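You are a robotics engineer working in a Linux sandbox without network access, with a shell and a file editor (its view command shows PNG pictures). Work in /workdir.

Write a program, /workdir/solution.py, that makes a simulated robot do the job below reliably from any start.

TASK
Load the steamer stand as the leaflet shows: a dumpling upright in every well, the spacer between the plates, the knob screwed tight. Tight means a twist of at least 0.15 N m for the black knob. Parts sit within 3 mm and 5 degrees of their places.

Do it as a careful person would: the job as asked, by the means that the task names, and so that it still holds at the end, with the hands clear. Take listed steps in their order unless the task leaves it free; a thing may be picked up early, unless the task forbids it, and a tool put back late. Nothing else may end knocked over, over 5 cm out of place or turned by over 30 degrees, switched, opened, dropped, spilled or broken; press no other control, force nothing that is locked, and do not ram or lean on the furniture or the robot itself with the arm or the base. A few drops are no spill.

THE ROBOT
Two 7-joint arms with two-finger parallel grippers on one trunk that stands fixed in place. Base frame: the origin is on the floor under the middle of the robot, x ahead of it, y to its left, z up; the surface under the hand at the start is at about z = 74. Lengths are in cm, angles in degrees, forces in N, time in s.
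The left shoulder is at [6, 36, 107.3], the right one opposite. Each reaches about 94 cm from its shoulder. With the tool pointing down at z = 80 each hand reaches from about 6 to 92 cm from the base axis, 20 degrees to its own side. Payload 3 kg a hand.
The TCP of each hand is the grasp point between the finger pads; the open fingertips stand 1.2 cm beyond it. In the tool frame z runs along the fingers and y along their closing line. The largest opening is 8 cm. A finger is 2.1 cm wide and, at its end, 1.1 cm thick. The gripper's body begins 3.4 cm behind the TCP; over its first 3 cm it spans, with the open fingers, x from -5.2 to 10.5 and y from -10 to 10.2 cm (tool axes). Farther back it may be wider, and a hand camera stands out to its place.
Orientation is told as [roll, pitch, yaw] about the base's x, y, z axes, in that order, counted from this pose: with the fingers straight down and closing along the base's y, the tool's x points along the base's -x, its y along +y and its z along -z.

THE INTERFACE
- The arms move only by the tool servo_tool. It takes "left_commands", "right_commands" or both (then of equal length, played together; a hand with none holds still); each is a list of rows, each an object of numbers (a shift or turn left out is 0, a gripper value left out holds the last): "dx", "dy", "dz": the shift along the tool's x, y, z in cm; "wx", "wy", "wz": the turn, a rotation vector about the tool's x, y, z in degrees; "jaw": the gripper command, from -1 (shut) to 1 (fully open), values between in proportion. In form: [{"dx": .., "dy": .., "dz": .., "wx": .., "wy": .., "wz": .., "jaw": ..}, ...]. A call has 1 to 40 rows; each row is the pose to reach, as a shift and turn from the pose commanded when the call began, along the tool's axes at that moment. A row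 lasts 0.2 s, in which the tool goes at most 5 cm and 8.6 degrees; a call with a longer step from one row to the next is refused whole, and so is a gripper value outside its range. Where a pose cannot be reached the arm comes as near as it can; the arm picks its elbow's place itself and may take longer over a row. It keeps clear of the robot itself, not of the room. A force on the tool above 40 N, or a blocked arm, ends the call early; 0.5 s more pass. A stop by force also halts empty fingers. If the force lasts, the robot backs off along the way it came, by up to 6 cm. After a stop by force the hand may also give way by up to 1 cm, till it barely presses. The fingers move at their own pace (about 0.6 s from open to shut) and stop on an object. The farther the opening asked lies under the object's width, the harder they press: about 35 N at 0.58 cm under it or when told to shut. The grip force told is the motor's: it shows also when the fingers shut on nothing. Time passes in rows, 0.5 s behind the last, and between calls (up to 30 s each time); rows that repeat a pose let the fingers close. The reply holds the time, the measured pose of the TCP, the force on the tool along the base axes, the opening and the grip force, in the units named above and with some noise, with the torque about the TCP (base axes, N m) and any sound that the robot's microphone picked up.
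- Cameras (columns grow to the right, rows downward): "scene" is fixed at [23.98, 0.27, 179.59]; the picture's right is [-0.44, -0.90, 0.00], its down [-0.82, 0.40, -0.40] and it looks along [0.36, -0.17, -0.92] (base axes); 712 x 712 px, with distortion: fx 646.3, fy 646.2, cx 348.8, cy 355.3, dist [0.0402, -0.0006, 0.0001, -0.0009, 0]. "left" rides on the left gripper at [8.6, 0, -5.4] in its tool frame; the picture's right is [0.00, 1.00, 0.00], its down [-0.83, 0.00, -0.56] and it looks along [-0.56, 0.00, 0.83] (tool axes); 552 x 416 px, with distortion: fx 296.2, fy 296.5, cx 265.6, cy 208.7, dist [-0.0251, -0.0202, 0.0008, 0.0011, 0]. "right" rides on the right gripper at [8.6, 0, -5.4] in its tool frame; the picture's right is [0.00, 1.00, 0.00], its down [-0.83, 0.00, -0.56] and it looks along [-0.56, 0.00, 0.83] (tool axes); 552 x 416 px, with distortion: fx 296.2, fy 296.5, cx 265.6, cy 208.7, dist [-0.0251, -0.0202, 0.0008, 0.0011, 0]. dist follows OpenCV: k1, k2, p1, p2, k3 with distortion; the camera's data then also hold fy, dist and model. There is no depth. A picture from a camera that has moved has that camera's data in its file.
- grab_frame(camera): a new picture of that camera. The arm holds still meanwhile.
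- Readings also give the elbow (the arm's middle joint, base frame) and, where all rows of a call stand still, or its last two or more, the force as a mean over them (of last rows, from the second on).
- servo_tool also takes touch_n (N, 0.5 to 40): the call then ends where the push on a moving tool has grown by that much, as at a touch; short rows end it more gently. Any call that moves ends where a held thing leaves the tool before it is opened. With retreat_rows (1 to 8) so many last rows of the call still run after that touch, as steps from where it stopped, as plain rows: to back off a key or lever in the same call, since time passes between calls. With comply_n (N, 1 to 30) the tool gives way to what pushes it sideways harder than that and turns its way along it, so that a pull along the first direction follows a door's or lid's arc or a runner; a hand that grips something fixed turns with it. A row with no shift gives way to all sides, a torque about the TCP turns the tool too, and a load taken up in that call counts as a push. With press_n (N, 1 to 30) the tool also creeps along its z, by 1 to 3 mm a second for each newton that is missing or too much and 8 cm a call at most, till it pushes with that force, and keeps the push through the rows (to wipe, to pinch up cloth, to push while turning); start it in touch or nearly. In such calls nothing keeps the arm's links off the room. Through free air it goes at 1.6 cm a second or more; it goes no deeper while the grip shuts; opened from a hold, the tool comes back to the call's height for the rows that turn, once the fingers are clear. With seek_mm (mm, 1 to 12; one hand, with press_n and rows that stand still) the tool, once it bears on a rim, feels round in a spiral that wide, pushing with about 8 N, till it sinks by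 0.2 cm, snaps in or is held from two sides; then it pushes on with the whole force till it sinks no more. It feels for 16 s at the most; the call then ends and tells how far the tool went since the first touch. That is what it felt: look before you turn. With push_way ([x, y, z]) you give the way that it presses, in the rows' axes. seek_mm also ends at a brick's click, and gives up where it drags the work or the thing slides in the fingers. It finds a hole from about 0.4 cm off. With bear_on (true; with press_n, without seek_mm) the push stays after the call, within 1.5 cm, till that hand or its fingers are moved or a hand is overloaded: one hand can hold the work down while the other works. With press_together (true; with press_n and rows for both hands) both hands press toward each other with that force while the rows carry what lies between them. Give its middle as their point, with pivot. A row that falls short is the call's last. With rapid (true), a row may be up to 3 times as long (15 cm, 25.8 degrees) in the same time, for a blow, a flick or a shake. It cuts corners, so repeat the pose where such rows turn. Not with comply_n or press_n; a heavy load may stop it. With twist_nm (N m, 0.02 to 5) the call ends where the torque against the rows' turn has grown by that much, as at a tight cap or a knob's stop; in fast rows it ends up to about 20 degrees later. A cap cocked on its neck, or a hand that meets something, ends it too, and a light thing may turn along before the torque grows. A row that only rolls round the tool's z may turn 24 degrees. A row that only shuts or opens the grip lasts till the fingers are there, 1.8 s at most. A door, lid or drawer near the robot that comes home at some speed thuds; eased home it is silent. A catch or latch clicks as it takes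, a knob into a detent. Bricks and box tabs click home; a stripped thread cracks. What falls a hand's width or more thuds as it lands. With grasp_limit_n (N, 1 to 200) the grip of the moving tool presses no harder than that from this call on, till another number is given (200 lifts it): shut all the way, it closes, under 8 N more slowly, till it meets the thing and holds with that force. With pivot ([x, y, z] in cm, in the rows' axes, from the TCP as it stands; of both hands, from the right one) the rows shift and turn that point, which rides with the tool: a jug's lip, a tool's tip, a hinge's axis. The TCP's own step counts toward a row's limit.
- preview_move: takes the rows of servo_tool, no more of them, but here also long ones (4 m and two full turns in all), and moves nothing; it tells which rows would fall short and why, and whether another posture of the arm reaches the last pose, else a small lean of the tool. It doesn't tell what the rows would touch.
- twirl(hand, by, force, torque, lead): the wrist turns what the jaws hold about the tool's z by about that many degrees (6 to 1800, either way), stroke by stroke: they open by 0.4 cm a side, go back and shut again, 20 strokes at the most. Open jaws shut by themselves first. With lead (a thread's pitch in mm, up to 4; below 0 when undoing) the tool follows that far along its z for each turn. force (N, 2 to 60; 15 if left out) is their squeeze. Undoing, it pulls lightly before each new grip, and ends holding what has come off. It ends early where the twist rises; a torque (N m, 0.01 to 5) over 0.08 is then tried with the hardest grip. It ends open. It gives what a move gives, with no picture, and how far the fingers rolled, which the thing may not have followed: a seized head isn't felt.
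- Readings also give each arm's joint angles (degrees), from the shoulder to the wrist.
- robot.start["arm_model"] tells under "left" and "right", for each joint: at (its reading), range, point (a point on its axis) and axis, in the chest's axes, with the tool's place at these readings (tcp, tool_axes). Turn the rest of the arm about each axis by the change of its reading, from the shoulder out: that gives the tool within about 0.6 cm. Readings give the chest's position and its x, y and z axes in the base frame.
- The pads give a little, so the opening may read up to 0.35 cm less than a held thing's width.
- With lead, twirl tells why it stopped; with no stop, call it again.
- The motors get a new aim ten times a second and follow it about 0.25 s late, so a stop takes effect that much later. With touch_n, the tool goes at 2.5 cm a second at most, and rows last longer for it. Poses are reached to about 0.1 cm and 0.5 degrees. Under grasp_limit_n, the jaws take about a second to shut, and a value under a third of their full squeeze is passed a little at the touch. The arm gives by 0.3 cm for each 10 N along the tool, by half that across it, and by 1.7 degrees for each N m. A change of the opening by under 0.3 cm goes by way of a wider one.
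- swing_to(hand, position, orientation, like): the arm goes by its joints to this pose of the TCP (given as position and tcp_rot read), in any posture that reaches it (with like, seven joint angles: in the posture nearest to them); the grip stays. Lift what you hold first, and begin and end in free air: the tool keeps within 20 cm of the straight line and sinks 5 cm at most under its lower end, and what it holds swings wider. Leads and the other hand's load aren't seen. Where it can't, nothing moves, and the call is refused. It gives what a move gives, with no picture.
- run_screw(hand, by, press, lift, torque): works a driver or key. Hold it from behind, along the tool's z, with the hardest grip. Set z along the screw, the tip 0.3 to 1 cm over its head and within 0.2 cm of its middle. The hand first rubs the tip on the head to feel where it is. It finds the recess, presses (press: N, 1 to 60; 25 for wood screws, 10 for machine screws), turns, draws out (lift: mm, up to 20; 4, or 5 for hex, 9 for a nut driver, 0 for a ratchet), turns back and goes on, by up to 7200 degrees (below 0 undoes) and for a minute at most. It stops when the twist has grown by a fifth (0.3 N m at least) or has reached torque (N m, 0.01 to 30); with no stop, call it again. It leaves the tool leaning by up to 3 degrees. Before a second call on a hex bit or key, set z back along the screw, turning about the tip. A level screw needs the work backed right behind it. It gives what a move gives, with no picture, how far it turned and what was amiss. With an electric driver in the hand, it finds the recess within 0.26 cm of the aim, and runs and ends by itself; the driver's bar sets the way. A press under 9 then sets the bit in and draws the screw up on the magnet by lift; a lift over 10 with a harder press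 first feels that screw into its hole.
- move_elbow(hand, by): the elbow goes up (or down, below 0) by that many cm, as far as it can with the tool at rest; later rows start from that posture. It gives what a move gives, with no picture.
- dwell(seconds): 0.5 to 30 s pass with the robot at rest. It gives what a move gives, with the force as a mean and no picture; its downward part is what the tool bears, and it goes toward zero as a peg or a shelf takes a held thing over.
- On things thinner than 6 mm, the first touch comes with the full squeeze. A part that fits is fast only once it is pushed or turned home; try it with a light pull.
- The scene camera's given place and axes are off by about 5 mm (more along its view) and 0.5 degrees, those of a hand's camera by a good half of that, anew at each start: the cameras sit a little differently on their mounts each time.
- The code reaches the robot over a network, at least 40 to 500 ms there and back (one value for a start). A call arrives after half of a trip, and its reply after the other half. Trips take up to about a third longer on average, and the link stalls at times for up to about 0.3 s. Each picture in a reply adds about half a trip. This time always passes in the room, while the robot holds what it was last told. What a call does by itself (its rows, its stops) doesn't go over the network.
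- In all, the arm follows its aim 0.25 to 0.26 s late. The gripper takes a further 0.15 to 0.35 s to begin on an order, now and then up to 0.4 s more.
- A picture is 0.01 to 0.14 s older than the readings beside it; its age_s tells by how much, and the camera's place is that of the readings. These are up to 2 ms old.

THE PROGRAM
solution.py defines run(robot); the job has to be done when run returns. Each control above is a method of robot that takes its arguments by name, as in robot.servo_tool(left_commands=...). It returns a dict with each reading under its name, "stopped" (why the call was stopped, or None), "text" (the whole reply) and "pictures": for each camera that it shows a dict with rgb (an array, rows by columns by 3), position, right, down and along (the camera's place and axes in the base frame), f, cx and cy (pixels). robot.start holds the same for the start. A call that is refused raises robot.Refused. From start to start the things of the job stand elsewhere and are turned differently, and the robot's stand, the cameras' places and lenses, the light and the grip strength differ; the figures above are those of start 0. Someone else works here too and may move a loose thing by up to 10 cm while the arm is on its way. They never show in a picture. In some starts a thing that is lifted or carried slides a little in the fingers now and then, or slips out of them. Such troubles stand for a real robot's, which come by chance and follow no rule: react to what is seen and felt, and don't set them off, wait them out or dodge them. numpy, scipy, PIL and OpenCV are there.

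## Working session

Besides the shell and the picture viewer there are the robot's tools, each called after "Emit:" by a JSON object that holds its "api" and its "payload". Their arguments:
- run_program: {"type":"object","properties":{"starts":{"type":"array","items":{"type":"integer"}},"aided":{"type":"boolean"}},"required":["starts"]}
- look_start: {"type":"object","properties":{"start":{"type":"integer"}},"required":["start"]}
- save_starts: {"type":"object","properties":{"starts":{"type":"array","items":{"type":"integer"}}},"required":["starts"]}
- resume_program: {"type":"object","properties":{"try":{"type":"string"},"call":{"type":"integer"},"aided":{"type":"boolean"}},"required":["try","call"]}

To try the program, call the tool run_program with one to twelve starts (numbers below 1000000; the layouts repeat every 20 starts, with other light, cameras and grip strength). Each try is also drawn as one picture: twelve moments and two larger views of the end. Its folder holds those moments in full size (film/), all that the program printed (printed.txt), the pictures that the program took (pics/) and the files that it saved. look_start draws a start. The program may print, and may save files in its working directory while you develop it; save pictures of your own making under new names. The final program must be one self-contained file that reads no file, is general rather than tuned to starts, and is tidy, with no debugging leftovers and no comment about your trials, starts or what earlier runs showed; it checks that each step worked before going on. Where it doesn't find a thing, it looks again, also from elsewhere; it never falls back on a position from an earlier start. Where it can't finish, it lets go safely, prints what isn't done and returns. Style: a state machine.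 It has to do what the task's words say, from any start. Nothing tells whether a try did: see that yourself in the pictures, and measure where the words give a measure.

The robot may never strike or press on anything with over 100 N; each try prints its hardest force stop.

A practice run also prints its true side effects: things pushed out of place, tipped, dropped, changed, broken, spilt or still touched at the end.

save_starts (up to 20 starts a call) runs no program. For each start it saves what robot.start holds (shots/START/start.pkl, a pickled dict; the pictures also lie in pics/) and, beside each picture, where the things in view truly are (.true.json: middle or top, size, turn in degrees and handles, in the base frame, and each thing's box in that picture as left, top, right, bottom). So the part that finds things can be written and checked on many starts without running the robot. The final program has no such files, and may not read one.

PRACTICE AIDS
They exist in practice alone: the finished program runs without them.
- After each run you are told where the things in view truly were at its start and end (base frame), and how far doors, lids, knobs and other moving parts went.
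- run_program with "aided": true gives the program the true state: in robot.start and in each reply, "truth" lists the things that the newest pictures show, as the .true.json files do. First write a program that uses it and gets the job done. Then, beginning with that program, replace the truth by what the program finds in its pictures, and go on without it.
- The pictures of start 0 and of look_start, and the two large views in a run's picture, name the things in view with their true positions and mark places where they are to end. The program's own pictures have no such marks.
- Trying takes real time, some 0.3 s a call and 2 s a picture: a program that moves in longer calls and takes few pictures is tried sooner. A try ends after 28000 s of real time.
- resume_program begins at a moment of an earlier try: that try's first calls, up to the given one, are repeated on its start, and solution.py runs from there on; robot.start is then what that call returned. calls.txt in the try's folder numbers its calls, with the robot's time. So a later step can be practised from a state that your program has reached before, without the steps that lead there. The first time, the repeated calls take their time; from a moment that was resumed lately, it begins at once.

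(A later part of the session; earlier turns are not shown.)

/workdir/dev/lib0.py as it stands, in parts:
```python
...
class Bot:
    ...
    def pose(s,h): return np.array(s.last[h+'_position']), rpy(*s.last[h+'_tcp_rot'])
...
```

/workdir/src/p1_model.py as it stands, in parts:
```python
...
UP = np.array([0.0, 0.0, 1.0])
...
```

Emit:
{"api": "run_program", "payload": {"starts": [1,2,4,5,6,7,8,9,10,12,13,14], "aided": true}}

```text
start 1: the program ran to its end; ended at 747 s after 372 calls; force stops 0; side effects: stand dumpling5 is still touched; picture: runs/023_start1/film.png
truly, at the start (base frame, cm): steamer stand middle [61.0, 2.0, 81.4], turned -90.0 degrees; steamer plate middle [74.5, 19.0, 76.8], turned -90.0 degrees; rice dumpling middle [53.1, -12.2, 76.9], turned 6.0 degrees; rice dumpling middle [53.8, -21.8, 76.9], turned -133.0 degrees; rice dumpling middle [53.1, -30.9, 76.9], turned 37.0 degrees; steamer plate middle [58.0, 29.0, 76.8], turned -90.0 degrees; rice dumpling middle [65.0, -14.0, 76.9], turned -90.0 degrees; rice dumpling middle [64.7, -21.8, 76.9], turned 121.0 degrees; rice dumpling middle [65.0, -33.0, 76.9], turned -16.0 degrees; brass spacer middle [77.0, -14.0, 76.1], turned -90.0 degrees; black knob middle [77.0, 37.0, 76.4], turned -90.0 degrees; brown board middle [66.0, 2.0, 74.5], turned -90.0 degrees
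truly, at the end (base frame, cm): steamer stand middle [60.4, 2.5, 81.4], turned -92.0 degrees; steamer plate middle [60.4, 2.5, 84.8], turned -55.0 degrees; rice dumpling middle [60.2, 7.2, 79.5], turned 127.0 degrees; rice dumpling middle [56.1, 4.5, 85.2], turned -161.0 degrees; rice dumpling middle [60.8, -2.2, 85.2], turned -33.0 degrees; steamer plate middle [60.4, 2.5, 79.0], turned 3.0 degrees; rice dumpling middle [56.7, 0.1, 79.5], turned -77.0 degrees; rice dumpling middle [64.6, 0.4, 79.5], turned 117.0 degrees; rice dumpling middle [64.9, 2.9, 91.5], turned 64.0 degrees; black knob middle [77.0, 37.0, 76.4], turned -90.0 degrees; brown board middle [66.0, 2.0, 74.5], turned -90.0 degrees; orange t-shirt middle [58.8, 61.2, 77.8]; steamer stand leaflet middle [95.5, -18.6, 87.3], turned -88.0 degrees
dumplings: the right hand did not get through: None
dumplings: the dumpling slipped out of the fingers
dumplings: the right hand did not get through: None
dumplings: the dumpling slipped out of the fingers
dumplings: the dumpling slipped out of the fingers
dumplings: the right hand did not get through: None
dumplings: the right hand did not get through: None

start 2: the program ran to its end; ended at 861 s after 420 calls; force stops 0; side effects: none; picture: runs/023_start2/film.png
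truly, at the start (base frame, cm): steamer stand middle [66.2, 7.3, 81.4], turned -90.0 degrees; steamer plate middle [79.6, 24.4, 76.8], turned -90.0 degrees; rice dumpling middle [60.3, -8.7, 76.9], turned -90.0 degrees; rice dumpling middle [60.3, -18.2, 76.9], turned -53.0 degrees; rice dumpling middle [60.4, -27.7, 76.9], turned -16.0 degrees; steamer plate middle [63.1, 34.3, 76.8], turned -90.0 degrees; rice dumpling middle [68.9, -7.3, 76.9], turned 145.0 degrees; rice dumpling middle [70.3, -18.2, 76.9], turned -53.0 degrees; rice dumpling middle [70.4, -27.7, 76.9], turned -16.0 degrees; brass spacer middle [80.0, -7.1, 76.1], turned -8.0 degrees; black knob middle [80.8, 37.5, 76.4], turned 52.0 degrees; brown board middle [71.2, 7.3, 74.5], turned -90.0 degrees
truly, at the end (base frame, cm): steamer stand middle [66.4, 7.2, 81.4], turned -145.0 degrees; steamer plate middle [66.5, 7.2, 84.8], turned -110.0 degrees; rice dumpling middle [62.0, 8.9, 79.5], turned 15.0 degrees; rice dumpling middle [65.7, 11.8, 85.3], turned -146.0 degrees; rice dumpling middle [70.9, 5.7, 85.3], turned 175.0 degrees; steamer plate middle [66.5, 7.2, 79.0], turned -49.0 degrees; rice dumpling middle [70.1, 10.3, 79.5], turned 155.0 degrees; rice dumpling middle [67.5, 2.8, 79.5], turned -149.0 degrees; rice dumpling middle [63.1, 4.4, 85.3], turned -55.0 degrees; black knob middle [66.4, 7.2, 88.0], turned 55.0 degrees
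The steamer stand is loaded and its knob is tight.

start 4: the program ran to its end; ended at 455 s after 233 calls; force stops 0; side effects: none; picture: runs/023_start4/film.png
truly, at the start (base frame, cm): steamer stand middle [71.7, 1.9, 81.4], turned -90.0 degrees; steamer plate middle [85.1, 18.9, 76.8], turned -90.0 degrees; rice dumpling middle [65.7, -14.1, 76.9], turned -90.0 degrees; rice dumpling middle [65.4, -25.5, 76.9], turned 130.0 degrees; rice dumpling middle [65.8, -33.1, 76.9], turned -16.0 degrees; steamer plate middle [68.6, 28.9, 76.8], turned -90.0 degrees; rice dumpling middle [75.7, -14.1, 76.9], turned -90.0 degrees; rice dumpling middle [75.8, -23.6, 76.9], turned -53.0 degrees; rice dumpling middle [75.8, -33.1, 76.9], turned -16.0 degrees; brass spacer middle [87.7, -14.1, 76.1], turned -90.0 degrees; black knob middle [86.3, 34.1, 76.4], turned -111.0 degrees; brown board middle [76.7, 1.9, 74.5], turned -90.0 degrees
truly, at the end (base frame, cm): steamer stand middle [71.7, 1.9, 81.4], turned -90.0 degrees; steamer plate middle [85.1, 18.9, 76.8], turned -90.0 degrees; rice dumpling middle [65.7, -14.1, 76.9], turned -90.0 degrees; rice dumpling middle [65.4, -25.5, 76.9], turned 130.0 degrees; rice dumpling middle [65.8, -33.1, 76.9], turned -16.0 degrees; steamer plate middle [68.6, 28.2, 76.8], turned -90.0 degrees; rice dumpling middle [75.7, -14.1, 76.9], turned -90.0 degrees; rice dumpling middle [75.8, -23.6, 76.9], turned -53.0 degrees; rice dumpling middle [75.8, -33.1, 76.9], turned -16.0 degrees; brass spacer middle [87.7, -14.1, 76.1], turned -90.0 degrees; black knob middle [86.3, 34.1, 76.4], turned -111.0 degrees; brown board middle [76.7, 1.9, 74.5], turned -90.0 degrees; orange t-shirt middle [68.8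, 61.2, 77.8]; blue plastic basin middle [79.5, 60.7, 76.5], turned -90.0 degrees; checked towel middle [89.3, 61.5, 76.9]
lower_plate: the plate had to be brought to a better place first
lower_plate: the plate had to be brought to a better place first
lower_plate: the plate had to be brought to a better place first
lower_plate: the plate had to be brought to a better place first
lower_plate: the plate had to be brought to a better place first
lower_plate: the plate had to be brought to a better place first
lower_plate: the plate had to be brought to a better place first

start 5: the program ran to its end; ended at 1076 s after 578 calls; force stops 0; side effects: none; picture: runs/023_start5/film.png
truly, at the start (base frame, cm): steamer stand middle [66.6, 5.8, 81.4], turned -137.0 degrees; steamer plate middle [81.4, 23.7, 76.8], turned 4.0 degrees; rice dumpling middle [60.0, -9.0, 76.9], turned -90.0 degrees; rice dumpling middle [60.0, -18.5, 76.9], turned -53.0 degrees; rice dumpling middle [60.0, -28.0, 76.9], turned -16.0 degrees; steamer plate middle [63.0, 34.0, 76.8], turned -90.0 degrees; rice dumpling middle [70.0, -9.0, 76.9], turned -90.0 degrees; rice dumpling middle [70.0, -16.9, 76.9], turned -30.0 degrees; rice dumpling middle [70.0, -28.0, 76.9], turned -16.0 degrees; brass spacer middle [81.0, -7.1, 76.1], turned 76.0 degrees; black knob middle [80.9, 41.8, 76.4], turned -15.0 degrees; brown board middle [71.0, 7.0, 74.5], turned -90.0 degrees
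truly, at the end (base frame, cm): steamer stand middle [67.1, 6.3, 81.4], turned -48.0 degrees; steamer plate middle [67.1, 6.2, 84.8], turned 34.0 degrees; rice dumpling middle [70.0, 2.7, 79.5], turned 134.0 degrees; rice dumpling middle [65.2, 1.9, 85.3], turned 10.0 degrees; rice dumpling middle [64.3, 10.0, 85.3], turned -6.0 degrees; steamer plate middle [67.2, 6.3, 79.0], turned 95.0 degrees; rice dumpling middle [62.6, 5.7, 79.5], turned 66.0 degrees; rice dumpling middle [71.7, 6.6, 85.3], turned 88.0 degrees; black knob middle [67.1, 6.3, 88.0], turned 46.0 degrees; brown board middle [71.0, 7.0, 74.5], turned -90.0 degrees; steamer stand leaflet middle [105.0, -10.9, 87.3], turned -92.0 degrees
dumplings: the dumpling has moved
dumplings: the dumpling slipped out of the fingers
dumplings: the dumpling slipped out of the fingers
dumplings: the dumpling slipped out of the fingers
dumplings: the dumpling slipped out of the fingers
knob: the knob does not go onto the rod
screw: the knob does not get tight

start 6: the program ran to its end; ended at 1004 s after 523 calls; force stops 0; side effects: none; picture: runs/023_start6/film.png
truly, at the start (base frame, cm): steamer stand middle [61.2, 7.7, 81.4], turned -90.0 degrees; steamer plate middle [74.7, 24.7, 76.8], turned -90.0 degrees; rice dumpling middle [55.2, -8.3, 76.9], turned -90.0 degrees; rice dumpling middle [56.3, -17.4, 76.9], turned -57.0 degrees; rice dumpling middle [55.2, -27.3, 76.9], turned -16.0 degrees; steamer plate middle [58.2, 34.7, 76.8], turned -90.0 degrees; rice dumpling middle [65.2, -8.3, 76.9], turned -90.0 degrees; rice dumpling middle [65.2, -17.8, 76.9], turned -53.0 degrees; rice dumpling middle [66.3, -26.2, 76.9], turned 33.0 degrees; brass spacer middle [78.8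, -7.1, 76.1], turned -120.0 degrees; black knob middle [77.9, 37.6, 76.4], turned 104.0 degrees; brown board middle [66.2, 7.7, 74.5], turned -90.0 degrees
truly, at the end (base frame, cm): steamer stand middle [61.0, 7.3, 81.4], turned -18.0 degrees; steamer plate middle [61.1, 7.3, 84.8], turned 18.0 degrees; rice dumpling middle [56.5, 8.0, 79.5], turned 74.0 degrees; rice dumpling middle [59.4, 11.6, 85.3], turned 67.0 degrees; steamer plate middle [61.1, 7.3, 79.0], turned 78.0 degrees; rice dumpling middle [62.6, 3.3, 78.9], turned -13.0 degrees; rice dumpling middle [58.2, 3.7, 85.3], turned -15.0 degrees; rice dumpling middle [65.7, 6.6, 85.3], turned 126.0 degrees; black knob middle [61.0, 7.3, 88.0], turned -92.0 degrees; orange t-shirt middle [58.9, 66.2, 77.8]
dumplings: the dumpling slipped out of the fingers
knob: the knob does not go onto the rod
screw: the knob does not get tight
screw: the knob does not get tight
screw: the knob does not get tight
screw: the knob does not get tight
screw: the knob does not get tight

start 7: the program ran to its end; ended at 845 s after 455 calls; force stops 0; side effects: none; picture: runs/023_start7/film.png
truly, at the start (base frame, cm): steamer stand middle [62.9, 5.0, 81.4], turned -118.0 degrees; steamer plate middle [74.5, 24.0, 76.8], turned -90.0 degrees; rice dumpling middle [55.0, -9.0, 76.9], turned -90.0 degrees; rice dumpling middle [55.0, -18.5, 76.9], turned -53.0 degrees; rice dumpling middle [55.3, -26.5, 76.9], turned 151.0 degrees; steamer plate middle [58.0, 34.0, 76.8], turned -90.0 degrees; rice dumpling middle [65.0, -9.0, 76.9], turned -90.0 degrees; rice dumpling middle [65.0, -18.5, 76.9], turned -53.0 degrees; rice dumpling middle [66.1, -27.1, 76.9], turned 82.0 degrees; brass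 spacer middle [77.0, -9.0, 76.1], turned -90.0 degrees; black knob middle [77.0, 42.0, 76.4], turned -90.0 degrees; brown board middle [66.0, 7.0, 74.5], turned -90.0 degrees
truly, at the end (base frame, cm): steamer stand middle [63.2, 4.8, 81.4], turned -68.0 degrees; steamer plate middle [63.3, 4.8, 84.8], turned -5.0 degrees; rice dumpling middle [62.9, -0.1, 79.5], turned 127.0 degrees; rice dumpling middle [59.1, 2.7, 85.3], turned -20.0 degrees; rice dumpling middle [63.5, 9.6, 85.3], turned 105.0 degrees; steamer plate middle [63.3, 4.8, 79.0], turned 56.0 degrees; rice dumpling middle [59.2, 7.5, 79.5], turned 33.0 degrees; rice dumpling middle [67.6, 7.0, 79.5], turned -40.0 degrees; rice dumpling middle [67.2, 2.3, 85.3], turned 150.0 degrees; black knob middle [63.2, 4.8, 88.0], turned -78.0 degrees; orange t-shirt middle [58.8, 66.2, 77.8]
upper_plate: the plate has moved
The steamer stand is loaded and its knob is tight.

start 8: the program ran to its end; ended at 922 s after 501 calls; force stops 0; side effects: none; picture: runs/023_start8/film.png
truly, at the start (base frame, cm): steamer stand middle [67.0, -4.9, 81.4], turned 162.0 degrees; steamer plate middle [79.5, 14.0, 76.8], turned -90.0 degrees; rice dumpling middle [61.1, -19.2, 76.9], turned -36.0 degrees; rice dumpling middle [60.0, -28.5, 76.9], turned -53.0 degrees; rice dumpling middle [60.0, -38.0, 76.9], turned -16.0 degrees; steamer plate middle [63.0, 24.0, 76.8], turned -90.0 degrees; rice dumpling middle [70.0, -19.0, 76.9], turned -90.0 degrees; rice dumpling middle [69.6, -29.5, 76.9], turned -20.0 degrees; rice dumpling middle [70.0, -38.0, 76.9], turned -16.0 degrees; brass spacer middle [79.4, -19.9, 76.1], turned -31.0 degrees; black knob middle [80.4, 29.3, 76.4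], turned 171.0 degrees; orange t-shirt middle [63.8, 56.2, 77.8]
truly, at the end (base frame, cm): steamer stand middle [68.1, -5.6, 81.4], turned -104.0 degrees; steamer plate middle [68.2, -5.5, 84.8], turned 31.0 degrees; rice dumpling middle [70.8, -9.3, 79.5], turned -119.0 degrees; rice dumpling middle [70.4, -1.5, 79.5], turned 17.0 degrees; rice dumpling middle [65.5, -1.5, 85.3], turned 76.0 degrees; steamer plate middle [68.1, -5.5, 79.0], turned 92.0 degrees; rice dumpling middle [63.5, -5.9, 79.5], turned 52.0 degrees; rice dumpling middle [66.2, -9.5, 85.3], turned 41.0 degrees; rice dumpling middle [72.7, -5.2, 85.3], turned 94.0 degrees; black knob middle [68.1, -5.6, 88.0], turned -26.0 degrees; orange t-shirt middle [63.8, 56.2, 77.8]
upper_plate: the plate has moved
screw: the knob does not get tight
screw: the knob does not get tight
screw: the knob does not get tight
screw: the knob does not get tight
screw: the knob does not get tight
screw: the knob does not get tight

start 9: the program ran to its end; ended at 891 s after 470 calls; force stops 0; side effects: none; picture: runs/023_start9/film.png
truly, at the start (base frame, cm): steamer stand middle [61.0, 12.0, 81.4], turned -90.0 degrees; steamer plate middle [74.5, 29.0, 76.8], turned -90.0 degrees; rice dumpling middle [55.0, -4.0, 76.9], turned -90.0 degrees; rice dumpling middle [55.0, -13.5, 76.9], turned -53.0 degrees; rice dumpling middle [57.0, -24.7, 76.9], turned 108.0 degrees; steamer plate middle [58.0, 39.0, 76.8], turned -90.0 degrees; rice dumpling middle [65.0, -4.0, 76.9], turned -90.0 degrees; rice dumpling middle [65.0, -13.5, 76.9], turned -53.0 degrees; rice dumpling middle [65.0, -23.0, 76.9], turned -16.0 degrees; brass spacer middle [77.0, -4.0, 76.1], turned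 -90.0 degrees; black knob middle [78.6, 41.2, 76.4], turned 174.0 degrees; brown board middle [66.0, 12.0, 74.5], turned -90.0 degrees; steamer stand leaflet middle [99.8, -6.4, 87.3], turned -90.0 degrees
truly, at the end (base frame, cm): steamer stand middle [62.0, 12.0, 81.4], turned -13.0 degrees; steamer plate middle [62.0, 12.0, 84.8], turned 28.0 degrees; rice dumpling middle [59.7, 8.0, 85.3], turned 7.0 degrees; rice dumpling middle [59.5, 16.1, 85.3], turned -44.0 degrees; steamer plate middle [62.0, 12.0, 79.0], turned 88.0 degrees; rice dumpling middle [66.5, 12.1, 85.3], turned 78.0 degrees; black knob middle [62.0, 12.0, 88.0], turned -49.0 degrees; orange t-shirt middle [58.9, 71.2, 77.8]
screw: the knob does not get tight
screw: the knob does not get tight
screw: the knob does not get tight
screw: the knob does not get tight
screw: the knob does not get tight
screw: the knob does not get tight
screw: the knob does not get tight

start 10: the program ran to its end; ended at 882 s after 405 calls; force stops 0; side effects: none; picture: runs/023_start10/film.png
truly, at the start (base frame, cm): steamer stand middle [51.0, 2.0, 81.4], turned -90.0 degrees; steamer plate middle [64.5, 19.0, 76.8], turned -90.0 degrees; rice dumpling middle [45.0, -14.0, 76.9], turned -90.0 degrees; rice dumpling middle [45.0, -23.5, 76.9], turned -53.0 degrees; rice dumpling middle [46.6, -33.1, 76.9], turned -119.0 degrees; steamer plate middle [48.0, 29.0, 76.8], turned -90.0 degrees; rice dumpling middle [56.5, -15.7, 76.9], turned 70.0 degrees; rice dumpling middle [55.0, -23.5, 76.9], turned -53.0 degrees; rice dumpling middle [55.0, -33.0, 76.9], turned -16.0 degrees; brass spacer middle [68.4, -14.4, 76.1], turned 86.0 degrees; black knob middle [67.0, 37.0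, 76.4], turned -90.0 degrees; brown board middle [56.0, 2.0, 74.5], turned -90.0 degrees; steamer stand leaflet middle [86.5, -14.5, 87.3], turned -95.0 degrees
truly, at the end (base frame, cm): steamer stand middle [51.1, 1.4, 81.4], turned -112.0 degrees; steamer plate middle [51.1, 1.4, 84.8], turned -73.0 degrees; rice dumpling middle [47.7, 4.6, 85.3], turned -78.0 degrees; rice dumpling middle [55.7, 2.7, 85.3], turned -136.0 degrees; steamer plate middle [51.1, 1.4, 79.0], turned 106.0 degrees; rice dumpling middle [46.5, 0.1, 79.5], turned -135.0 degrees; rice dumpling middle [54.4, -1.7, 79.5], turned -75.0 degrees; rice dumpling middle [50.2, -3.0, 85.3], turned -16.0 degrees; black knob middle [51.1, 1.4, 88.0], turned -155.0 degrees; orange t-shirt middle [48.9, 61.2, 77.8]; blue plastic basin middle [59.5, 60.7, 76.5], turned -90.0 degrees
The steamer stand is loaded and its knob is tight.

start 12: the program ran to its end; ended at 893 s after 496 calls; force stops 0; side effects: none; picture: runs/023_start12/film.png
truly, at the start (base frame, cm): steamer stand middle [59.5, 2.2, 81.4], turned -77.0 degrees; steamer plate middle [74.5, 19.0, 76.8], turned -90.0 degrees; rice dumpling middle [55.0, -14.0, 76.9], turned -90.0 degrees; rice dumpling middle [55.0, -23.5, 76.9], turned -53.0 degrees; rice dumpling middle [55.0, -33.0, 76.9], turned -16.0 degrees; steamer plate middle [58.0, 29.0, 76.8], turned -90.0 degrees; rice dumpling middle [65.0, -12.2, 76.9], turned -44.0 degrees; rice dumpling middle [65.0, -23.5, 76.9], turned -53.0 degrees; rice dumpling middle [65.0, -33.0, 76.9], turned -16.0 degrees; brass spacer middle [77.0, -14.0, 76.1], turned -90.0 degrees; black knob middle [77.0, 37.0, 76.4], turned -90.0 degrees; brown board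 middle [66.0, 2.0, 74.5], turned -90.0 degrees
truly, at the end (base frame, cm): steamer stand middle [59.6, 2.7, 81.4], turned -69.0 degrees; steamer plate middle [59.6, 2.7, 84.8], turned -48.0 degrees; rice dumpling middle [56.5, -0.5, 79.5], turned 129.0 degrees; rice dumpling middle [64.1, 1.4, 79.5], turned -56.0 degrees; rice dumpling middle [63.0, 6.1, 85.3], turned 17.0 degrees; steamer plate middle [59.6, 2.7, 79.0], turned 13.0 degrees; rice dumpling middle [58.3, 7.1, 79.5], turned 85.0 degrees; rice dumpling middle [55.0, 4.0, 85.3], turned 50.0 degrees; rice dumpling middle [60.8, -1.9, 85.3], turned 12.0 degrees; brass spacer middle [59.6, 2.7, 81.9], turned -73.0 degrees; black knob middle [59.6, 2.7, 88.0], turned -130.0 degrees; orange t-shirt middle [58.9, 61.2, 77.8]
dumplings: the dumpling has moved
dumplings: the dumpling slipped out of the fingers
dumplings: the dumpling slipped out of the fingers
The steamer stand is loaded and its knob is tight.

start 13: the program ran to its end; ended at 852 s after 422 calls; force stops 0; side effects: none; picture: runs/023_start13/film.png
truly, at the start (base frame, cm): steamer stand middle [56.0, -3.0, 81.4], turned -90.0 degrees; steamer plate middle [69.5, 14.0, 76.8], turned -90.0 degrees; rice dumpling middle [50.0, -19.0, 76.9], turned -90.0 degrees; rice dumpling middle [50.0, -28.5, 76.9], turned -53.0 degrees; rice dumpling middle [48.8, -35.8, 76.9], turned -30.0 degrees; steamer plate middle [53.0, 24.0, 76.8], turned -90.0 degrees; rice dumpling middle [60.0, -19.0, 76.9], turned -90.0 degrees; rice dumpling middle [61.4, -27.3, 76.9], turned 97.0 degrees; rice dumpling middle [59.9, -36.4, 76.9], turned -129.0 degrees; brass spacer middle [70.5, -20.7, 76.1], turned 106.0 degrees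; black knob middle [71.9, 26.1, 76.4], turned 128.0 degrees; brown board middle [61.0, -3.0, 74.5], turned -90.0 degrees
truly, at the end (base frame, cm): steamer stand middle [55.3, -3.9, 81.4], turned -174.0 degrees; steamer plate middle [55.3, -3.9, 84.8], turned -140.0 degrees; rice dumpling middle [52.1, -0.5, 79.5], turned 21.0 degrees; rice dumpling middle [56.7, 0.6, 85.3], turned -167.0 degrees; rice dumpling middle [58.5, -7.4, 85.3], turned -109.0 degrees; steamer plate middle [55.3, -3.9, 79.0], turned -80.0 degrees; rice dumpling middle [60.0, -3.1, 79.5], turned -133.0 degrees; rice dumpling middle [53.8, -8.4, 79.5], turned 14.0 degrees; rice dumpling middle [50.8, -4.9, 85.3], turned 169.0 degrees; black knob middle [55.3, -3.9, 88.0], turned 112.0 degrees; orange t-shirt middle [53.8, 56.2, 77.8]; blue plastic basin middle [64.5, 55.7, 76.5], turned -90.0 degrees
The steamer stand is loaded and its knob is tight.

start 14: the program ran to its end; ended at 833 s after 463 calls; force stops 0; side effects: none; picture: runs/023_start14/film.png
truly, at the start (base frame, cm): steamer stand middle [55.2, 11.9, 81.4], turned -90.0 degrees; steamer plate middle [68.7, 28.9, 76.8], turned -90.0 degrees; rice dumpling middle [49.2, -4.1, 76.9], turned -90.0 degrees; rice dumpling middle [49.2, -13.6, 76.9], turned -53.0 degrees; rice dumpling middle [48.0, -20.9, 76.9], turned -89.0 degrees; steamer plate middle [51.3, 37.3, 76.8], turned 90.0 degrees; rice dumpling middle [58.0, -2.5, 76.9], turned 69.0 degrees; rice dumpling middle [57.7, -15.3, 76.9], turned 29.0 degrees; rice dumpling middle [57.3, -21.9, 76.9], turned 121.0 degrees; brass spacer middle [71.2, -4.1, 76.1], turned -90.0 degrees; black knob middle [71.2, 46.9, 76.4], turned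 -90.0 degrees; brown board middle [60.2, 11.9, 74.5], turned -90.0 degrees; steamer stand leaflet middle [93.8, -8.8, 87.3], turned -90.0 degrees
truly, at the end (base frame, cm): steamer plate middle [56.3, 12.1, 84.8], turned 34.0 degrees; rice dumpling middle [60.8, 12.7, 85.3], turned -6.0 degrees; steamer plate middle [56.3, 12.1, 79.0], turned -147.0 degrees; rice dumpling middle [54.6, 7.8, 85.3], turned 80.0 degrees; rice dumpling middle [53.5, 16.0, 85.3], turned -161.0 degrees; black knob middle [56.3, 12.0, 88.0], turned -44.0 degrees; orange t-shirt middle [53.9, 71.2, 77.8]
screw: the knob does not get tight
screw: the knob does not get tight
screw: the knob does not get tight
screw: the knob does not get tight
screw: the knob does not get tight
screw: the knob does not get tight
screw: the knob does not get tight
```

```bash
cd /workdir/dev; cat > lg <<'E'
#!/bin/bash
# lg RUN T0 T1 [width] : compact log
sed -e 's/lower_plate\/mount_plate/LP/; s/upper_plate\/mount_plate/UP/; s/fetch\/take\///; s/dumplings\//d\//; s/stopped in row \([0-9]*\) ([a-z]* hand)/STOP\1/; s/the force on the tool changed by as much as was asked; the commanded pose.*/touch/; s/the torque grew by the amount asked.*/torque/; s/, /,/g; s/  */ /g' /workdir/runs/$1/log.txt | { [ -n "$J" ] && cat || sed -e 's/ J \[[^]]*\] E[0-9]*//'; } | awk -v a=$2 -v b=$3 '$1>=a && $1<=b' | cut -c1-${4:-200}
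E
chmod +x lg; ./lg 023_start9 0 2000 | grep -e ' screw' -e 'knob/' | grep -v -e settle -e PIC -e open -e slide | tail -62 | head -50
```

```text
 669.4 l screw/twist [61.99,12.17,88.98] [0.1,-0.3,-29.4] F [-2.4,2.9,17.2] Tz 0.2 op 3.07 ff 32.8 REL -27 stand -92 z 86.6 
 670.5 l screw/twist [61.99,12.17,88.98] [0.1,-0.3,-29.5] F [-1.6,1.8,17.7] Tz 0.11 op 3.07 ff 32.9 REL -27 stand -92 z 86.6 
 671.6 l screw/twist [61.99,12.17,88.98] [0.1,-0.3,-29.6] F [-1.3,2.6,17.9] Tz 0.09 op 3.07 ff 33.0 REL -27 stand -92 z 86.6 
 673.1 l screw/roll [62.0,12.16,88.98] [0.2,-0.4,-34.4] F [-2.8,1.1,20.6] Tz 0.34 op 3.07 ff 33.3 REL -31 stand -92 z 86.6 
 674.2 l screw/twist [62.0,12.16,88.97] [0.2,-0.4,-34.6] F [-2.1,2.2,19.3] Tz 0.2 op 3.07 ff 33.2 REL -32 stand -92 z 86.6 
 675.3 l screw/twist [62.0,12.15,88.97] [0.2,-0.4,-34.8] F [-2.2,2.3,20.4] Tz 0.17 op 3.07 ff 32.9 REL -32 stand -92 z 86.6 
 676.4 l screw/twist [62.01,12.15,88.97] [0.2,-0.4,-34.8] F [-2.6,2.3,20.2] Tz 0.11 op 3.07 ff 33.4 REL -32 stand -92 z 86.6 
 677.8 l screw/roll [62.03,12.13,88.93] [0.2,-0.7,-39.1] F [0.0,0.8,21.2] Tz 0.3 op 3.07 ff 33.0 REL -33 stand -92 z 86.6 
 678.9 l screw/twist [62.03,12.13,88.93] [0.2,-0.7,-39.4] F [0.1,0.7,20.0] Tz 0.2 op 3.07 ff 33.1 REL -34 stand -92 z 86.6 
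 680.0 l screw/twist [62.03,12.13,88.93] [0.2,-0.7,-39.5] F [0.1,1.0,21.5] Tz 0.16 op 3.07 ff 32.6 REL -34 stand -92 z 86.6 
 681.1 l screw/twist [62.05,12.12,88.95] [0.2,-0.7,-39.5] F [-0.3,2.2,21.7] Tz 0.1 op 3.07 ff 33.2 REL -34 stand -92 z 86.6 
 682.5 l screw/roll [62.06,12.1,88.86] [0.2,-0.6,-44.5] F [-2.1,-0.2,22.3] Tz 0.16 op 3.03 ff 33.0 REL -33 stand -93 z 86.6 
 683.6 l screw/twist [62.07,12.1,88.86] [0.3,-0.6,-44.6] F [-2.6,0.4,23.7] Tz 0.11 op 3.03 ff 32.8 REL -33 stand -93 z 86.6 
 684.7 l screw/twist [62.07,12.1,88.86] [0.3,-0.5,-44.6] F [-2.6,0.8,24.3] Tz 0.09 op 3.03 ff 32.8 REL -33 stand -93 z 86.6 
 685.8 l screw/twist [62.07,12.1,88.86] [0.3,-0.5,-44.6] F [-2.3,0.4,24.4] Tz 0.08 op 3.03 ff 33.1 REL -33 stand -93 z 86.6 
 690.7 l screw/roll [61.78,12.24,90.52] [0.0,0.1,76.9] F [-0.2,-0.1,0.3] Tz 0.01 op 5.05 ff 0.1 REL -33 stand -93 z 86.6 
 693.3 l screw/go [62.02,12.22,88.99] [0.0,0.1,76.9] F [0.4,-0.7,-0.1] Tz -0.01 op 5.05 ff 0.2 REL -33 stand -93 z 86.6 
 694.5 l screw/grip [62.0,12.22,88.99] [0.0,0.1,76.9] F [-0.8,-0.2,0.5] Tz 0.01 op 3.04 ff 33.3 REL -33 stand -93 z 86.6 
 695.8 l screw/roll [62.02,12.23,88.99] [0.0,0.1,76.1] F [-1.9,0.7,3.2] Tz 0.21 op 3.04 ff 33.4 REL -34 stand -93 z 86.6 
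 699.9 l screw/roll [62.02,12.14,89.02] [0.0,0.2,176.0] F [-1.2,0.0,4.4] Tz 0.04 op 3.06 ff 33.0 REL -34 stand 8 z 86.6 
 705.9 l screw/roll [62.06,12.16,90.35] [0.0,0.1,76.9] F [0.0,-1.1,0.5] Tz 0.02 op 5.06 ff 0.0 REL -34 stand 8 z 86.6 
 708.9 l screw/go [61.99,12.2,89.01] [0.0,0.0,76.8] F [0.3,0.5,0.0] Tz -0.02 op 5.06 ff 0.1 REL -34 stand 8 z 86.6 
 710.8 l screw/grip [61.95,12.13,89.0] [-0.1,-0.3,76.8] F [0.1,0.0,0.2] Tz -0.01 op 3.02 ff 33.6 REL -34 stand 8 z 86.6 
 712.0 l screw/roll [61.98,12.13,89.0] [0.0,-0.3,76.5] F [-1.7,1.0,5.6] Tz 0.18 op 3.02 ff 32.9 REL -34 stand 8 z 86.6 
 716.3 l screw/roll [62.03,12.15,89.0] [-0.1,0.0,176.0] F [0.7,-0.4,3.0] Tz 0.1 op 3.02 ff 32.9 REL -34 stand 107 z 86.6 
 721.9 l screw/roll [61.97,12.14,90.55] [0.2,0.0,76.7] F [0.7,0.0,0.7] Tz 0.0 op 5.0 ff 0.0 REL -34 stand 107 z 86.6 
 724.7 l screw/go [61.99,12.13,88.98] [0.1,-0.5,77.2] F [-0.7,-0.2,-0.1] Tz 0.03 op 5.0 ff 0.0 REL -34 stand 107 z 86.6 
 726.4 l screw/grip [62.0,12.12,88.99] [0.1,-0.5,77.2] F [0.9,0.1,0.1] Tz -0.01 op 3.09 ff 33.4 REL -34 stand 107 z 86.6 
 727.6 l screw/roll [62.02,12.12,88.99] [0.1,-0.5,76.5] F [-0.5,0.7,4.4] Tz 0.17 op 3.09 ff 32.7 REL -34 stand 107 z 86.6 
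 731.7 l screw/roll [61.98,12.0,89.0] [0.2,0.3,176.3] F [-0.9,-1.2,4.2] Tz 0.08 op 3.05 ff 32.4 REL -34 stand -153 z 86.6 
 737.9 l screw/roll [61.94,12.12,90.34] [0.0,-0.2,76.8] F [0.2,0.0,0.7] Tz -0.01 op 4.97 ff 0.0 REL -34 stand -153 z 86.6 
 740.5 l screw/go [61.96,11.98,88.93] [0.1,-0.2,76.8] F [0.1,0.1,1.3] Tz -0.01 op 4.97 ff 0.0 REL -34 stand -153 z 86.6 
 742.2 l screw/grip [61.97,11.94,88.93] [0.0,-0.2,77.2] F [0.1,-0.4,0.3] Tz 0.02 op 3.08 ff 33.0 REL -34 stand -153 z 86.6 
 743.4 l screw/roll [61.99,11.94,88.93] [0.0,-0.2,76.5] F [-1.7,1.3,6.4] Tz 0.12 op 3.08 ff 33.1 REL -35 stand -153 z 86.6 
 747.5 l screw/roll [61.94,11.94,88.92] [0.1,0.0,176.3] F [-1.6,-1.1,4.4] Tz 0.1 op 3.04 ff 32.8 REL -35 stand -52 z 86.6 
 753.7 l screw/roll [62.01,11.98,90.36] [-0.2,0.0,76.4] F [0.0,0.2,-0.4] Tz 0.0 op 4.95 ff 0.0 REL -35 stand -52 z 86.6 
 756.7 l screw/go [61.92,11.95,88.98] [0.3,-0.1,76.8] F [0.2,0.2,-0.2] Tz 0.0 op 4.95 ff 0.2 REL -35 stand -52 z 86.6 
 757.9 l screw/grip [61.92,11.95,88.98] [0.3,-0.1,76.8] F [0.8,-0.7,0.2] Tz -0.06 op 3.01 ff 33.1 REL -35 stand -52 z 86.6 
 759.1 l screw/roll [61.95,11.94,88.98] [0.3,-0.1,76.1] F [-1.6,0.5,4.2] Tz 0.2 op 3.01 ff 32.9 REL -34 stand -53 z 86.6 
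 763.2 l screw/roll [61.96,11.99,88.98] [0.0,0.1,175.9] F [-0.5,-1.4,3.2] Tz 0.16 op 3.01 ff 33.3 REL -36 stand 48 z 86.6 
 768.9 l screw/roll [61.92,11.98,90.49] [-0.1,0.2,76.7] F [-0.1,-0.3,-0.1] Tz -0.01 op 5.01 ff 0.1 REL -36 stand 48 z 86.6 
 771.5 l screw/go [61.93,11.95,89.04] [0.4,0.0,76.7] F [-0.4,0.5,-0.2] Tz 0.0 op 5.01 ff 0.0 REL -36 stand 48 z 86.6 
 773.1 l screw/grip [61.93,11.97,89.05] [0.3,-0.4,76.6] F [0.3,0.7,-0.4] Tz 0.03 op 3.08 ff 32.8 REL -36 stand 48 z 86.6 
 774.4 l screw/roll [61.95,11.97,89.05] [0.3,-0.4,76.4] F [-1.3,0.8,4.7] Tz 0.2 op 3.08 ff 32.6 REL -35 stand 47 z 86.6 
 778.5 l screw/roll [61.96,11.95,89.05] [0.0,-0.1,175.7] F [1.2,-1.0,2.2] Tz 0.04 op 3.08 ff 33.1 REL -35 stand 147 z 86.6 
 784.1 l screw/roll [61.96,12.04,90.51] [0.2,-0.2,77.0] F [-0.1,0.6,0.0] Tz 0.03 op 4.98 ff 0.0 REL -35 stand 147 z 86.6 
 787.0 l screw/go [61.87,11.82,88.97] [0.2,-0.2,76.9] F [-0.2,-1.0,-0.7] Tz -0.01 op 4.98 ff 0.0 REL -35 stand 147 z 86.6 
 789.4 l screw/grip [61.9,11.93,88.98] [0.2,-0.2,76.9] F [0.1,-0.8,0.6] Tz -0.01 op 3.09 ff 33.2 REL -35 stand 147 z 86.6 
 790.7 l screw/roll [61.91,11.92,88.98] [0.2,-0.2,76.2] F [-1.3,0.9,5.3] Tz 0.19 op 3.09 ff 33.4 REL -36 stand 147 z 86.6 
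 794.8 l screw/roll [61.89,11.97,88.98] [0.0,-0.1,175.9] F [-1.4,1.2,5.2] Tz 0.13 op 3.08 ff 32.8 REL -36 stand -113 z 86.6 
```

```bash
cd /workdir/dev; for n in 2 5 6 7 8 9 10 12 13 14; do echo "start $n"; ./lg 023_start$n 0 2000 | grep -e ' screw/roll' | python -c "
import sys,re
out=[];on=False
for l in sys.stdin:
    m=re.search(r'\] \[.*,(.*)\] F \[.*,(.*)\] Tz (\S+) op (\S+) ff (\S+)',l); r=re.search(r'REL (\S+) stand (\S+)',l)
    if 'torque' in l: on=True
    if on and float(m[4])<4: out.append('%s%.0f:F%.0f:T%s:R%s:S%s'%('*'*('torque' in l),float(m[1]),float(m[2]),m[3],r[1] if r else '?',r[2] if r else '?')); ff=m[5]
print(ff,' '.join(out[:12]))
"; done
```

```text
start 2
27.9 *-11:F0:T0.02:R-123:S-95 -16:F13:T0.07:R-128:S-95 -20:F14:T0.08:R-133:S-95 -26:F17:T0.18:R-138:S-95 -30:F19:T0.16:R-142:S-95 -35:F21:T0.21:R-146:S-95 -40:F21:T0.27:R-148:S-96 -46:F22:T0.17:R-149:S-96 74:F4:T0.2:R-149:S-96 *32:F1:T0.07:R-153:S-129 28:F13:T0.28:R-153:S-133 23:F15:T0.24:R-155:S-136
start 5
29.7 *-12:F1:T0.2:R116:S-131 -17:F13:T0.11:R111:S-131 -22:F13:T0.17:R108:S-132 -27:F16:T0.24:R104:S-133 -32:F17:T0.3:R99:S-133 -37:F21:T0.26:R97:S-134 -42:F23:T0.29:R96:S-134 -47:F23:T0.16:R96:S-134 74:F6:T0.19:R95:S-134 173:F3:T0.06:R96:S-31 74:F5:T0.18:R95:S-31 174:F3:T0.08:R95:S69
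start 6
32.0 *-10:F-0:T0.06:R-41:S-93 -15:F12:T0.1:R-46:S-93 -20:F14:T0.11:R-50:S-94 -24:F17:T0.12:R-54:S-94 -29:F17:T0.16:R-59:S-94 -34:F19:T0.25:R-64:S-94 -39:F21:T0.23:R-69:S-94 -44:F24:T0.4:R-72:S-95 72:F5:T0.13:R-72:S-96 171:F3:T0.03:R-72:S4 72:F6:T0.19:R-73:S4 172:F5:T0.07:R-73:S106
start 7
30.1 *-10:F0:T0.09:R25:S-119 -15:F11:T0.03:R20:S-119 -20:F15:T0.11:R17:S-120 -25:F15:T0.09:R12:S-120 -30:F20:T0.1:R10:S-120 -35:F19:T0.18:R8:S-120 -40:F22:T0.25:R5:S-120 -45:F23:T0.28:R2:S-120 71:F4:T0.19:R2:S-121 170:F3:T-0.04:R-4:S10 71:F4:T0.13:R-3:S9 *-11:F2:T-0.11:R-3:S-61
start 8
21.8 *-20:F-1:T0.11:R102:S165 -25:F11:T0.12:R99:S164 -30:F15:T0.19:R95:S163 -35:F14:T0.18:R90:S163 -40:F16:T0.33:R85:S163 -44:F20:T0.27:R83:S162 -50:F22:T0.21:R82:S162 -55:F22:T0.22:R82:S162 66:F6:T0.09:R82:S161 165:F3:T0.03:R82:S-98 66:F6:T0.16:R81:S-98 166:F3:T0.08:R81:S9
start 9
33.1 *-10:F-0:T0.03:R-10:S-90 -15:F12:T0.11:R-15:S-90 -20:F14:T0.16:R-18:S-91 -24:F17:T0.15:R-23:S-91 -29:F19:T0.23:R-26:S-92 -34:F21:T0.34:R-31:S-92 -39:F21:T0.3:R-33:S-92 -44:F22:T0.16:R-33:S-93 76:F3:T0.21:R-34:S-93 176:F4:T0.04:R-34:S8 76:F6:T0.18:R-34:S8 176:F3:T0.1:R-34:S107
start 10
28.0 *-22:F1:T0.07:R-7:S-95 -27:F13:T0.05:R-11:S-95 -32:F15:T0.07:R-15:S-95 -37:F14:T0.13:R-19:S-95 -42:F20:T0.17:R-23:S-95 -47:F20:T0.21:R-26:S-95 -52:F24:T0.28:R-30:S-95 -57:F23:T0.22:R-34:S-95 62:F3:T0.16:R-34:S-96 *61:F-0:T-0.02:R-34:S-98 56:F11:T0.31:R-35:S-101 51:F14:T0.35:R-37:S-104
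start 12
38.9 *-22:F1:T0.06:R-28:S-86 -27:F12:T0.08:R-33:S-86 -32:F14:T0.07:R-37:S-87 -37:F14:T0.17:R-41:S-87 -42:F19:T0.19:R-46:S-87 -47:F21:T0.3:R-50:S-88 -52:F21:T0.34:R-55:S-88 -57:F23:T0.34:R-59:S-88 68:F4:T0.2:R-59:S-89 167:F3:T0.15:R-59:S11 68:F7:T0.18:R-59:S10 167:F3:T0.12:R-59:S110
start 13
34.0 *-30:F0:T0.13:R-43:S-99 -35:F13:T0.05:R-48:S-99 -40:F14:T0.1:R-52:S-99 -45:F17:T0.11:R-56:S-100 -49:F19:T0.14:R-58:S-100 -54:F21:T0.25:R-62:S-100 -60:F22:T0.24:R-66:S-100 -64:F24:T0.3:R-69:S-100 60:F5:T0.19:R-69:S-101 160:F4:T0.07:R-70:S3 60:F4:T0.17:R-70:S2 160:F2:T0.04:R-70:S102
start 14
23.9 *-13:F-0:T0.1:R-3:S-98 -18:F11:T0.06:R-8:S-99 -23:F14:T0.07:R-12:S-99 -28:F15:T0.14:R-17:S-99 -33:F20:T0.15:R-22:S-99 -38:F19:T0.23:R-25:S-99 -43:F23:T0.12:R-25:S-99 -48:F23:T0.14:R-26:S-99 74:F4:T0.17:R-26:S-99 173:F3:T-0.03:R-28:S5 74:F4:T0.15:R-28:S4 173:F3:T0.02:R-29:S105
```

```bash
cd /workdir/dev; J=1 ./lg 023_start1 0 2000 260 | grep -B3 -A1 SETBACK | grep -v -e PIC -e '^--' -e clear_h| cut -c1-250; for n in 5 6 12; do echo $n;  ./lg 023_start$n 0 2000 260 | grep -B2 'SETBACK.*slipped' | grep -v -e PIC -e '^--' -e SETB; done
```

```text
 513.8 MEAS sight_stack plate [ 60.51 2.47 83. 155.26 -0.59 1.34] score 0.86 from guess 0.05 ERR [ 0.11 -0.03 0.2 ] yaw 0.3 tilt 2
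 516.2 r d/seat_dumpling/go [64.09,3.6,92.22] [0.0,-0.3,35.4] F [-0.1,0.3,-0.8] Tz 0.03 op 3.69 ff 5.1 J [163 -83 -89 83 -83 91 32] E111 HELD [-0.06 0.08 0.42] tilt 1 yaw -48 ['right hand out of reach,approached as far as the arm can: row 1 (row 1: j
 516.2 SETBACK the right hand did not get through: None d/seat_dumpling/go
 560.4 MEAS sight_stack plate [ 60.45 2.5 83.02 154.79 -1.74 0.58] score 1.00 from guess 0.06 ERR [ 0.05 -0. 0.22] yaw -0.2 tilt 2
 563.2 r d/seat_dumpling/go [64.29,3.5,92.39] [-0.2,-0.4,45.3] F [-0.5,0.4,-0.7] Tz 0.0 op 3.63 ff 6.2 J [163 -79 -92 83 -79 88 21] E113 HELD [-0.08 0.06 0.39] tilt 1 yaw -45 ['right hand out of reach,approached as far as the arm can: row 1 (row 1: j
 563.2 SETBACK the right hand did not get through: None d/seat_dumpling/go
 604.9 MEAS grasp dumpling [ 64.53 -21.18 75. 0. 0. 0. ] score 0.83 from guess 0.08 ERR [-0.17 -0.18 0. ] yaw 0.0 tilt 0
 608.0 r d/grasp/grip [64.59,-21.11,77.29] [0.1,-0.3,44.5] F [0.5,-0.9,0.2] Tz -0.04 op 3.64 ff 5.2 J [ 131 -80 -107 107 -86 70 12] E110 
 611.0 r d/carry_to/travel/rise/go [64.43,-21.2,92.47] [0.1,-0.3,44.6] F [-0.3,0.3,-0.4] Tz -0.01 op 2.2 ff 0.1 J [126 -72 -93 109 -74 81 10] E117 HELD [ 0.64 -4.82 16.06] tilt 124 yaw 14 ['heard: thud','STOP9: the held thing left the tool; the comma
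 611.0 SETBACK the dumpling slipped out of the fingers d/carry_to/travel/rise/go
 641.4 MEAS grasp dumpling [ 67.24 -24.65 75. 0. 0. 0. ] score 0.56 from guess 0.09 ERR [-0.16 0.35 1.8 ] yaw 0.0 tilt 124
 644.5 r d/grasp/grip [67.22,-24.6,77.35] [0.1,0.2,40.5] F [-0.6,-0.4,-0.2] Tz 0.03 op 3.74 ff 5.2 J [ 130 -80 -107 103 -84 70 10] E110 
 646.9 r d/carry_to/travel/rise/go [67.17,-24.59,91.97] [-0.2,0.1,40.6] F [-0.5,-0.4,0.6] Tz 0.0 op 2.01 ff 0.0 J [126 -70 -95 105 -72 80 9] E117 HELD [ 0.21 -0.42 15.57] tilt 124 yaw 19 ['STOP9: the held thing left the tool; the commanded pose is no
 646.9 SETBACK the dumpling slipped out of the fingers d/carry_to/travel/rise/go
 686.3 MEAS sight_stack plate [ 60.46 2.51 83.04 154.8 -1.72 0.51] score 1.00 from guess 0.02 ERR [0.06 0.01 0.24] yaw -0.2 tilt 2
 688.8 r d/seat_dumpling/go [64.47,3.34,92.31] [0.2,-0.1,44.8] F [0.0,-0.3,-1.2] Tz 0.03 op 3.75 ff 3.3 J [163 -80 -91 83 -80 89 21] E112 HELD [ 0.08 -0.41 1.01] tilt 125 yaw 19 ['right hand out of reach,approached as far as the arm can: row 1 (row 1
 688.8 SETBACK the right hand did not get through: None d/seat_dumpling/go
 744.5 MEAS sight_stack plate [ 60.48 2.5 83.03 154.77 -1.71 0.49] score 1.00 from guess 0.02 ERR [0.08 0. 0.23] yaw -0.2 tilt 2
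 746.8 r d/seat_dumpling/go [64.61,3.26,92.42] [-0.1,-0.4,44.6] F [-0.5,0.7,-0.7] Tz -0.02 op 3.77 ff 5.5 J [163 -80 -91 83 -81 89 22] E112 HELD [ 0.05 -0.46 0.92] tilt 125 yaw 19 ['right hand out of reach,approached as far as the arm can: row 1 (row
 746.8 SETBACK the right hand did not get through: None d/seat_dumpling/go
 746.8 TRUTH [('stand',[60.4,2.5,81.4],-92.0,0),('plate',[60.4,2.5,84.8],-55.0,2),('dumpling',[60.2,7.2,79.5],127.0,0),('dumpling',[56.1,4.5,85.2],-161.0,2),('dumpling',[60.8,-2.2,85.2],-33.0,2),('plate',[60.4,2.5,79.0],3.0,0),('dumpling',[56.7,0.1,7
5
 274.3 r d/grasp/grip [70.02,-16.88,77.7] [-0.2,22.2,-33.5] F [0.2,0.1,-0.8] Tz 0.01 op 3.53 ff 7.3 
 276.4 r d/carry_to/travel/rise/go [69.96,-17.08,91.57] [0.4,21.4,-33.5] F [-0.1,-0.7,0.8] Tz 0.02 op 2.07 ff 0.2 HELD [-6.76 0.41 13.11] tilt 0 yaw 24 ['STOP7: the held thing left the tool; the commanded pose is now the measured one']
 313.0 r d/carry_to/travel/rise/go [71.41,-17.49,92.57] [0.1,21.9,-44.4] F [-0.2,-0.2,0.9] Tz 0.0 op 3.51 ff 6.2 HELD [-0.29 -0.02 0.71] tilt 0 yaw 35 
 315.7 r d/carry_to/travel/go [71.37,3.79,92.3] [0.0,22.0,-58.5] F [0.2,-1.2,0.3] Tz 0.0 op 2.12 ff 0.0 HELD [-1.24 -7.44 13.41] tilt 2 yaw 100 ['heard: thud','STOP10: the held thing left the tool; the commanded pose is now the measured one']
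 520.3 r d/grasp/grip [60.08,-18.5,77.37] [0.0,0.1,148.2] F [0.6,0.7,0.5] Tz -0.01 op 3.71 ff 6.4 
 522.5 r d/carry_to/travel/rise/go [60.02,-18.66,91.15] [-0.6,0.1,148.2] F [-1.0,0.0,0.6] Tz -0.01 op 2.02 ff 0.0 HELD [-0.09 -0.11 14.25] tilt 0 yaw 154 ['STOP8: the held thing left the tool; the commanded pose is now the measured one']
 635.5 r d/carry_to/travel/rise/go [60.1,-28.07,92.51] [0.1,-8.3,158.3] F [-0.2,0.2,-0.5] Tz 0.02 op 3.54 ff 6.5 HELD [-0.03 -0.03 0.62] tilt 0 yaw -174 
 639.0 r d/carry_to/travel/go [67.55,-0.56,92.68] [0.3,-8.3,66.9] F [-0.6,1.2,-0.5] Tz 0.0 op 1.89 ff 0.2 HELD [-0.71 1. 7.57] tilt 0 yaw -68 ['heard: thud','STOP15: the held thing left the tool; the commanded pose is now the measured one']
6
 168.3 r d/grasp/grip [65.07,-8.47,77.54] [0.0,15.0,5.0] F [0.3,-0.7,0.1] Tz -0.03 op 3.66 ff 6.9 
 170.7 r d/carry_to/travel/rise/go [64.84,-8.28,92.66] [-0.1,14.6,5.0] F [-0.7,-0.6,0.5] Tz -0.01 op 1.84 ff 0.0 HELD [-5.21 -4.71 15.45] tilt 124 yaw 131 ['STOP8: the held thing left the tool; the commanded pose is now the measured one']
12
 418.9 r d/grasp/grip [64.94,-23.69,77.38] [0.1,-0.1,61.7] F [0.4,-0.2,-0.4] Tz 0.0 op 3.62 ff 7.4 
 421.0 r d/carry_to/travel/rise/go [64.89,-23.78,90.58] [-0.4,-0.6,61.7] F [-1.1,-0.9,0.5] Tz 0.02 op 2.22 ff 0.1 HELD [-0.11 -0. 13.68] tilt 0 yaw -111 ['STOP8: the held thing left the tool; the commanded pose is now the measured one']
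 492.8 r d/grasp/grip [54.9,-33.09,77.3] [0.0,0.0,33.2] F [0.1,0.0,-0.5] Tz 0.03 op 3.67 ff 8.8 
 495.8 r d/carry_to/travel/rise/go [54.83,-33.15,92.55] [0.2,0.1,33.2] F [0.1,-0.7,-0.4] Tz 0.03 op 2.1 ff 0.1 HELD [-0.06 -0.13 15.65] tilt 0 yaw -28 ['heard: thud','STOP9: the held thing left the tool; the commanded pose is now the measured one']
```

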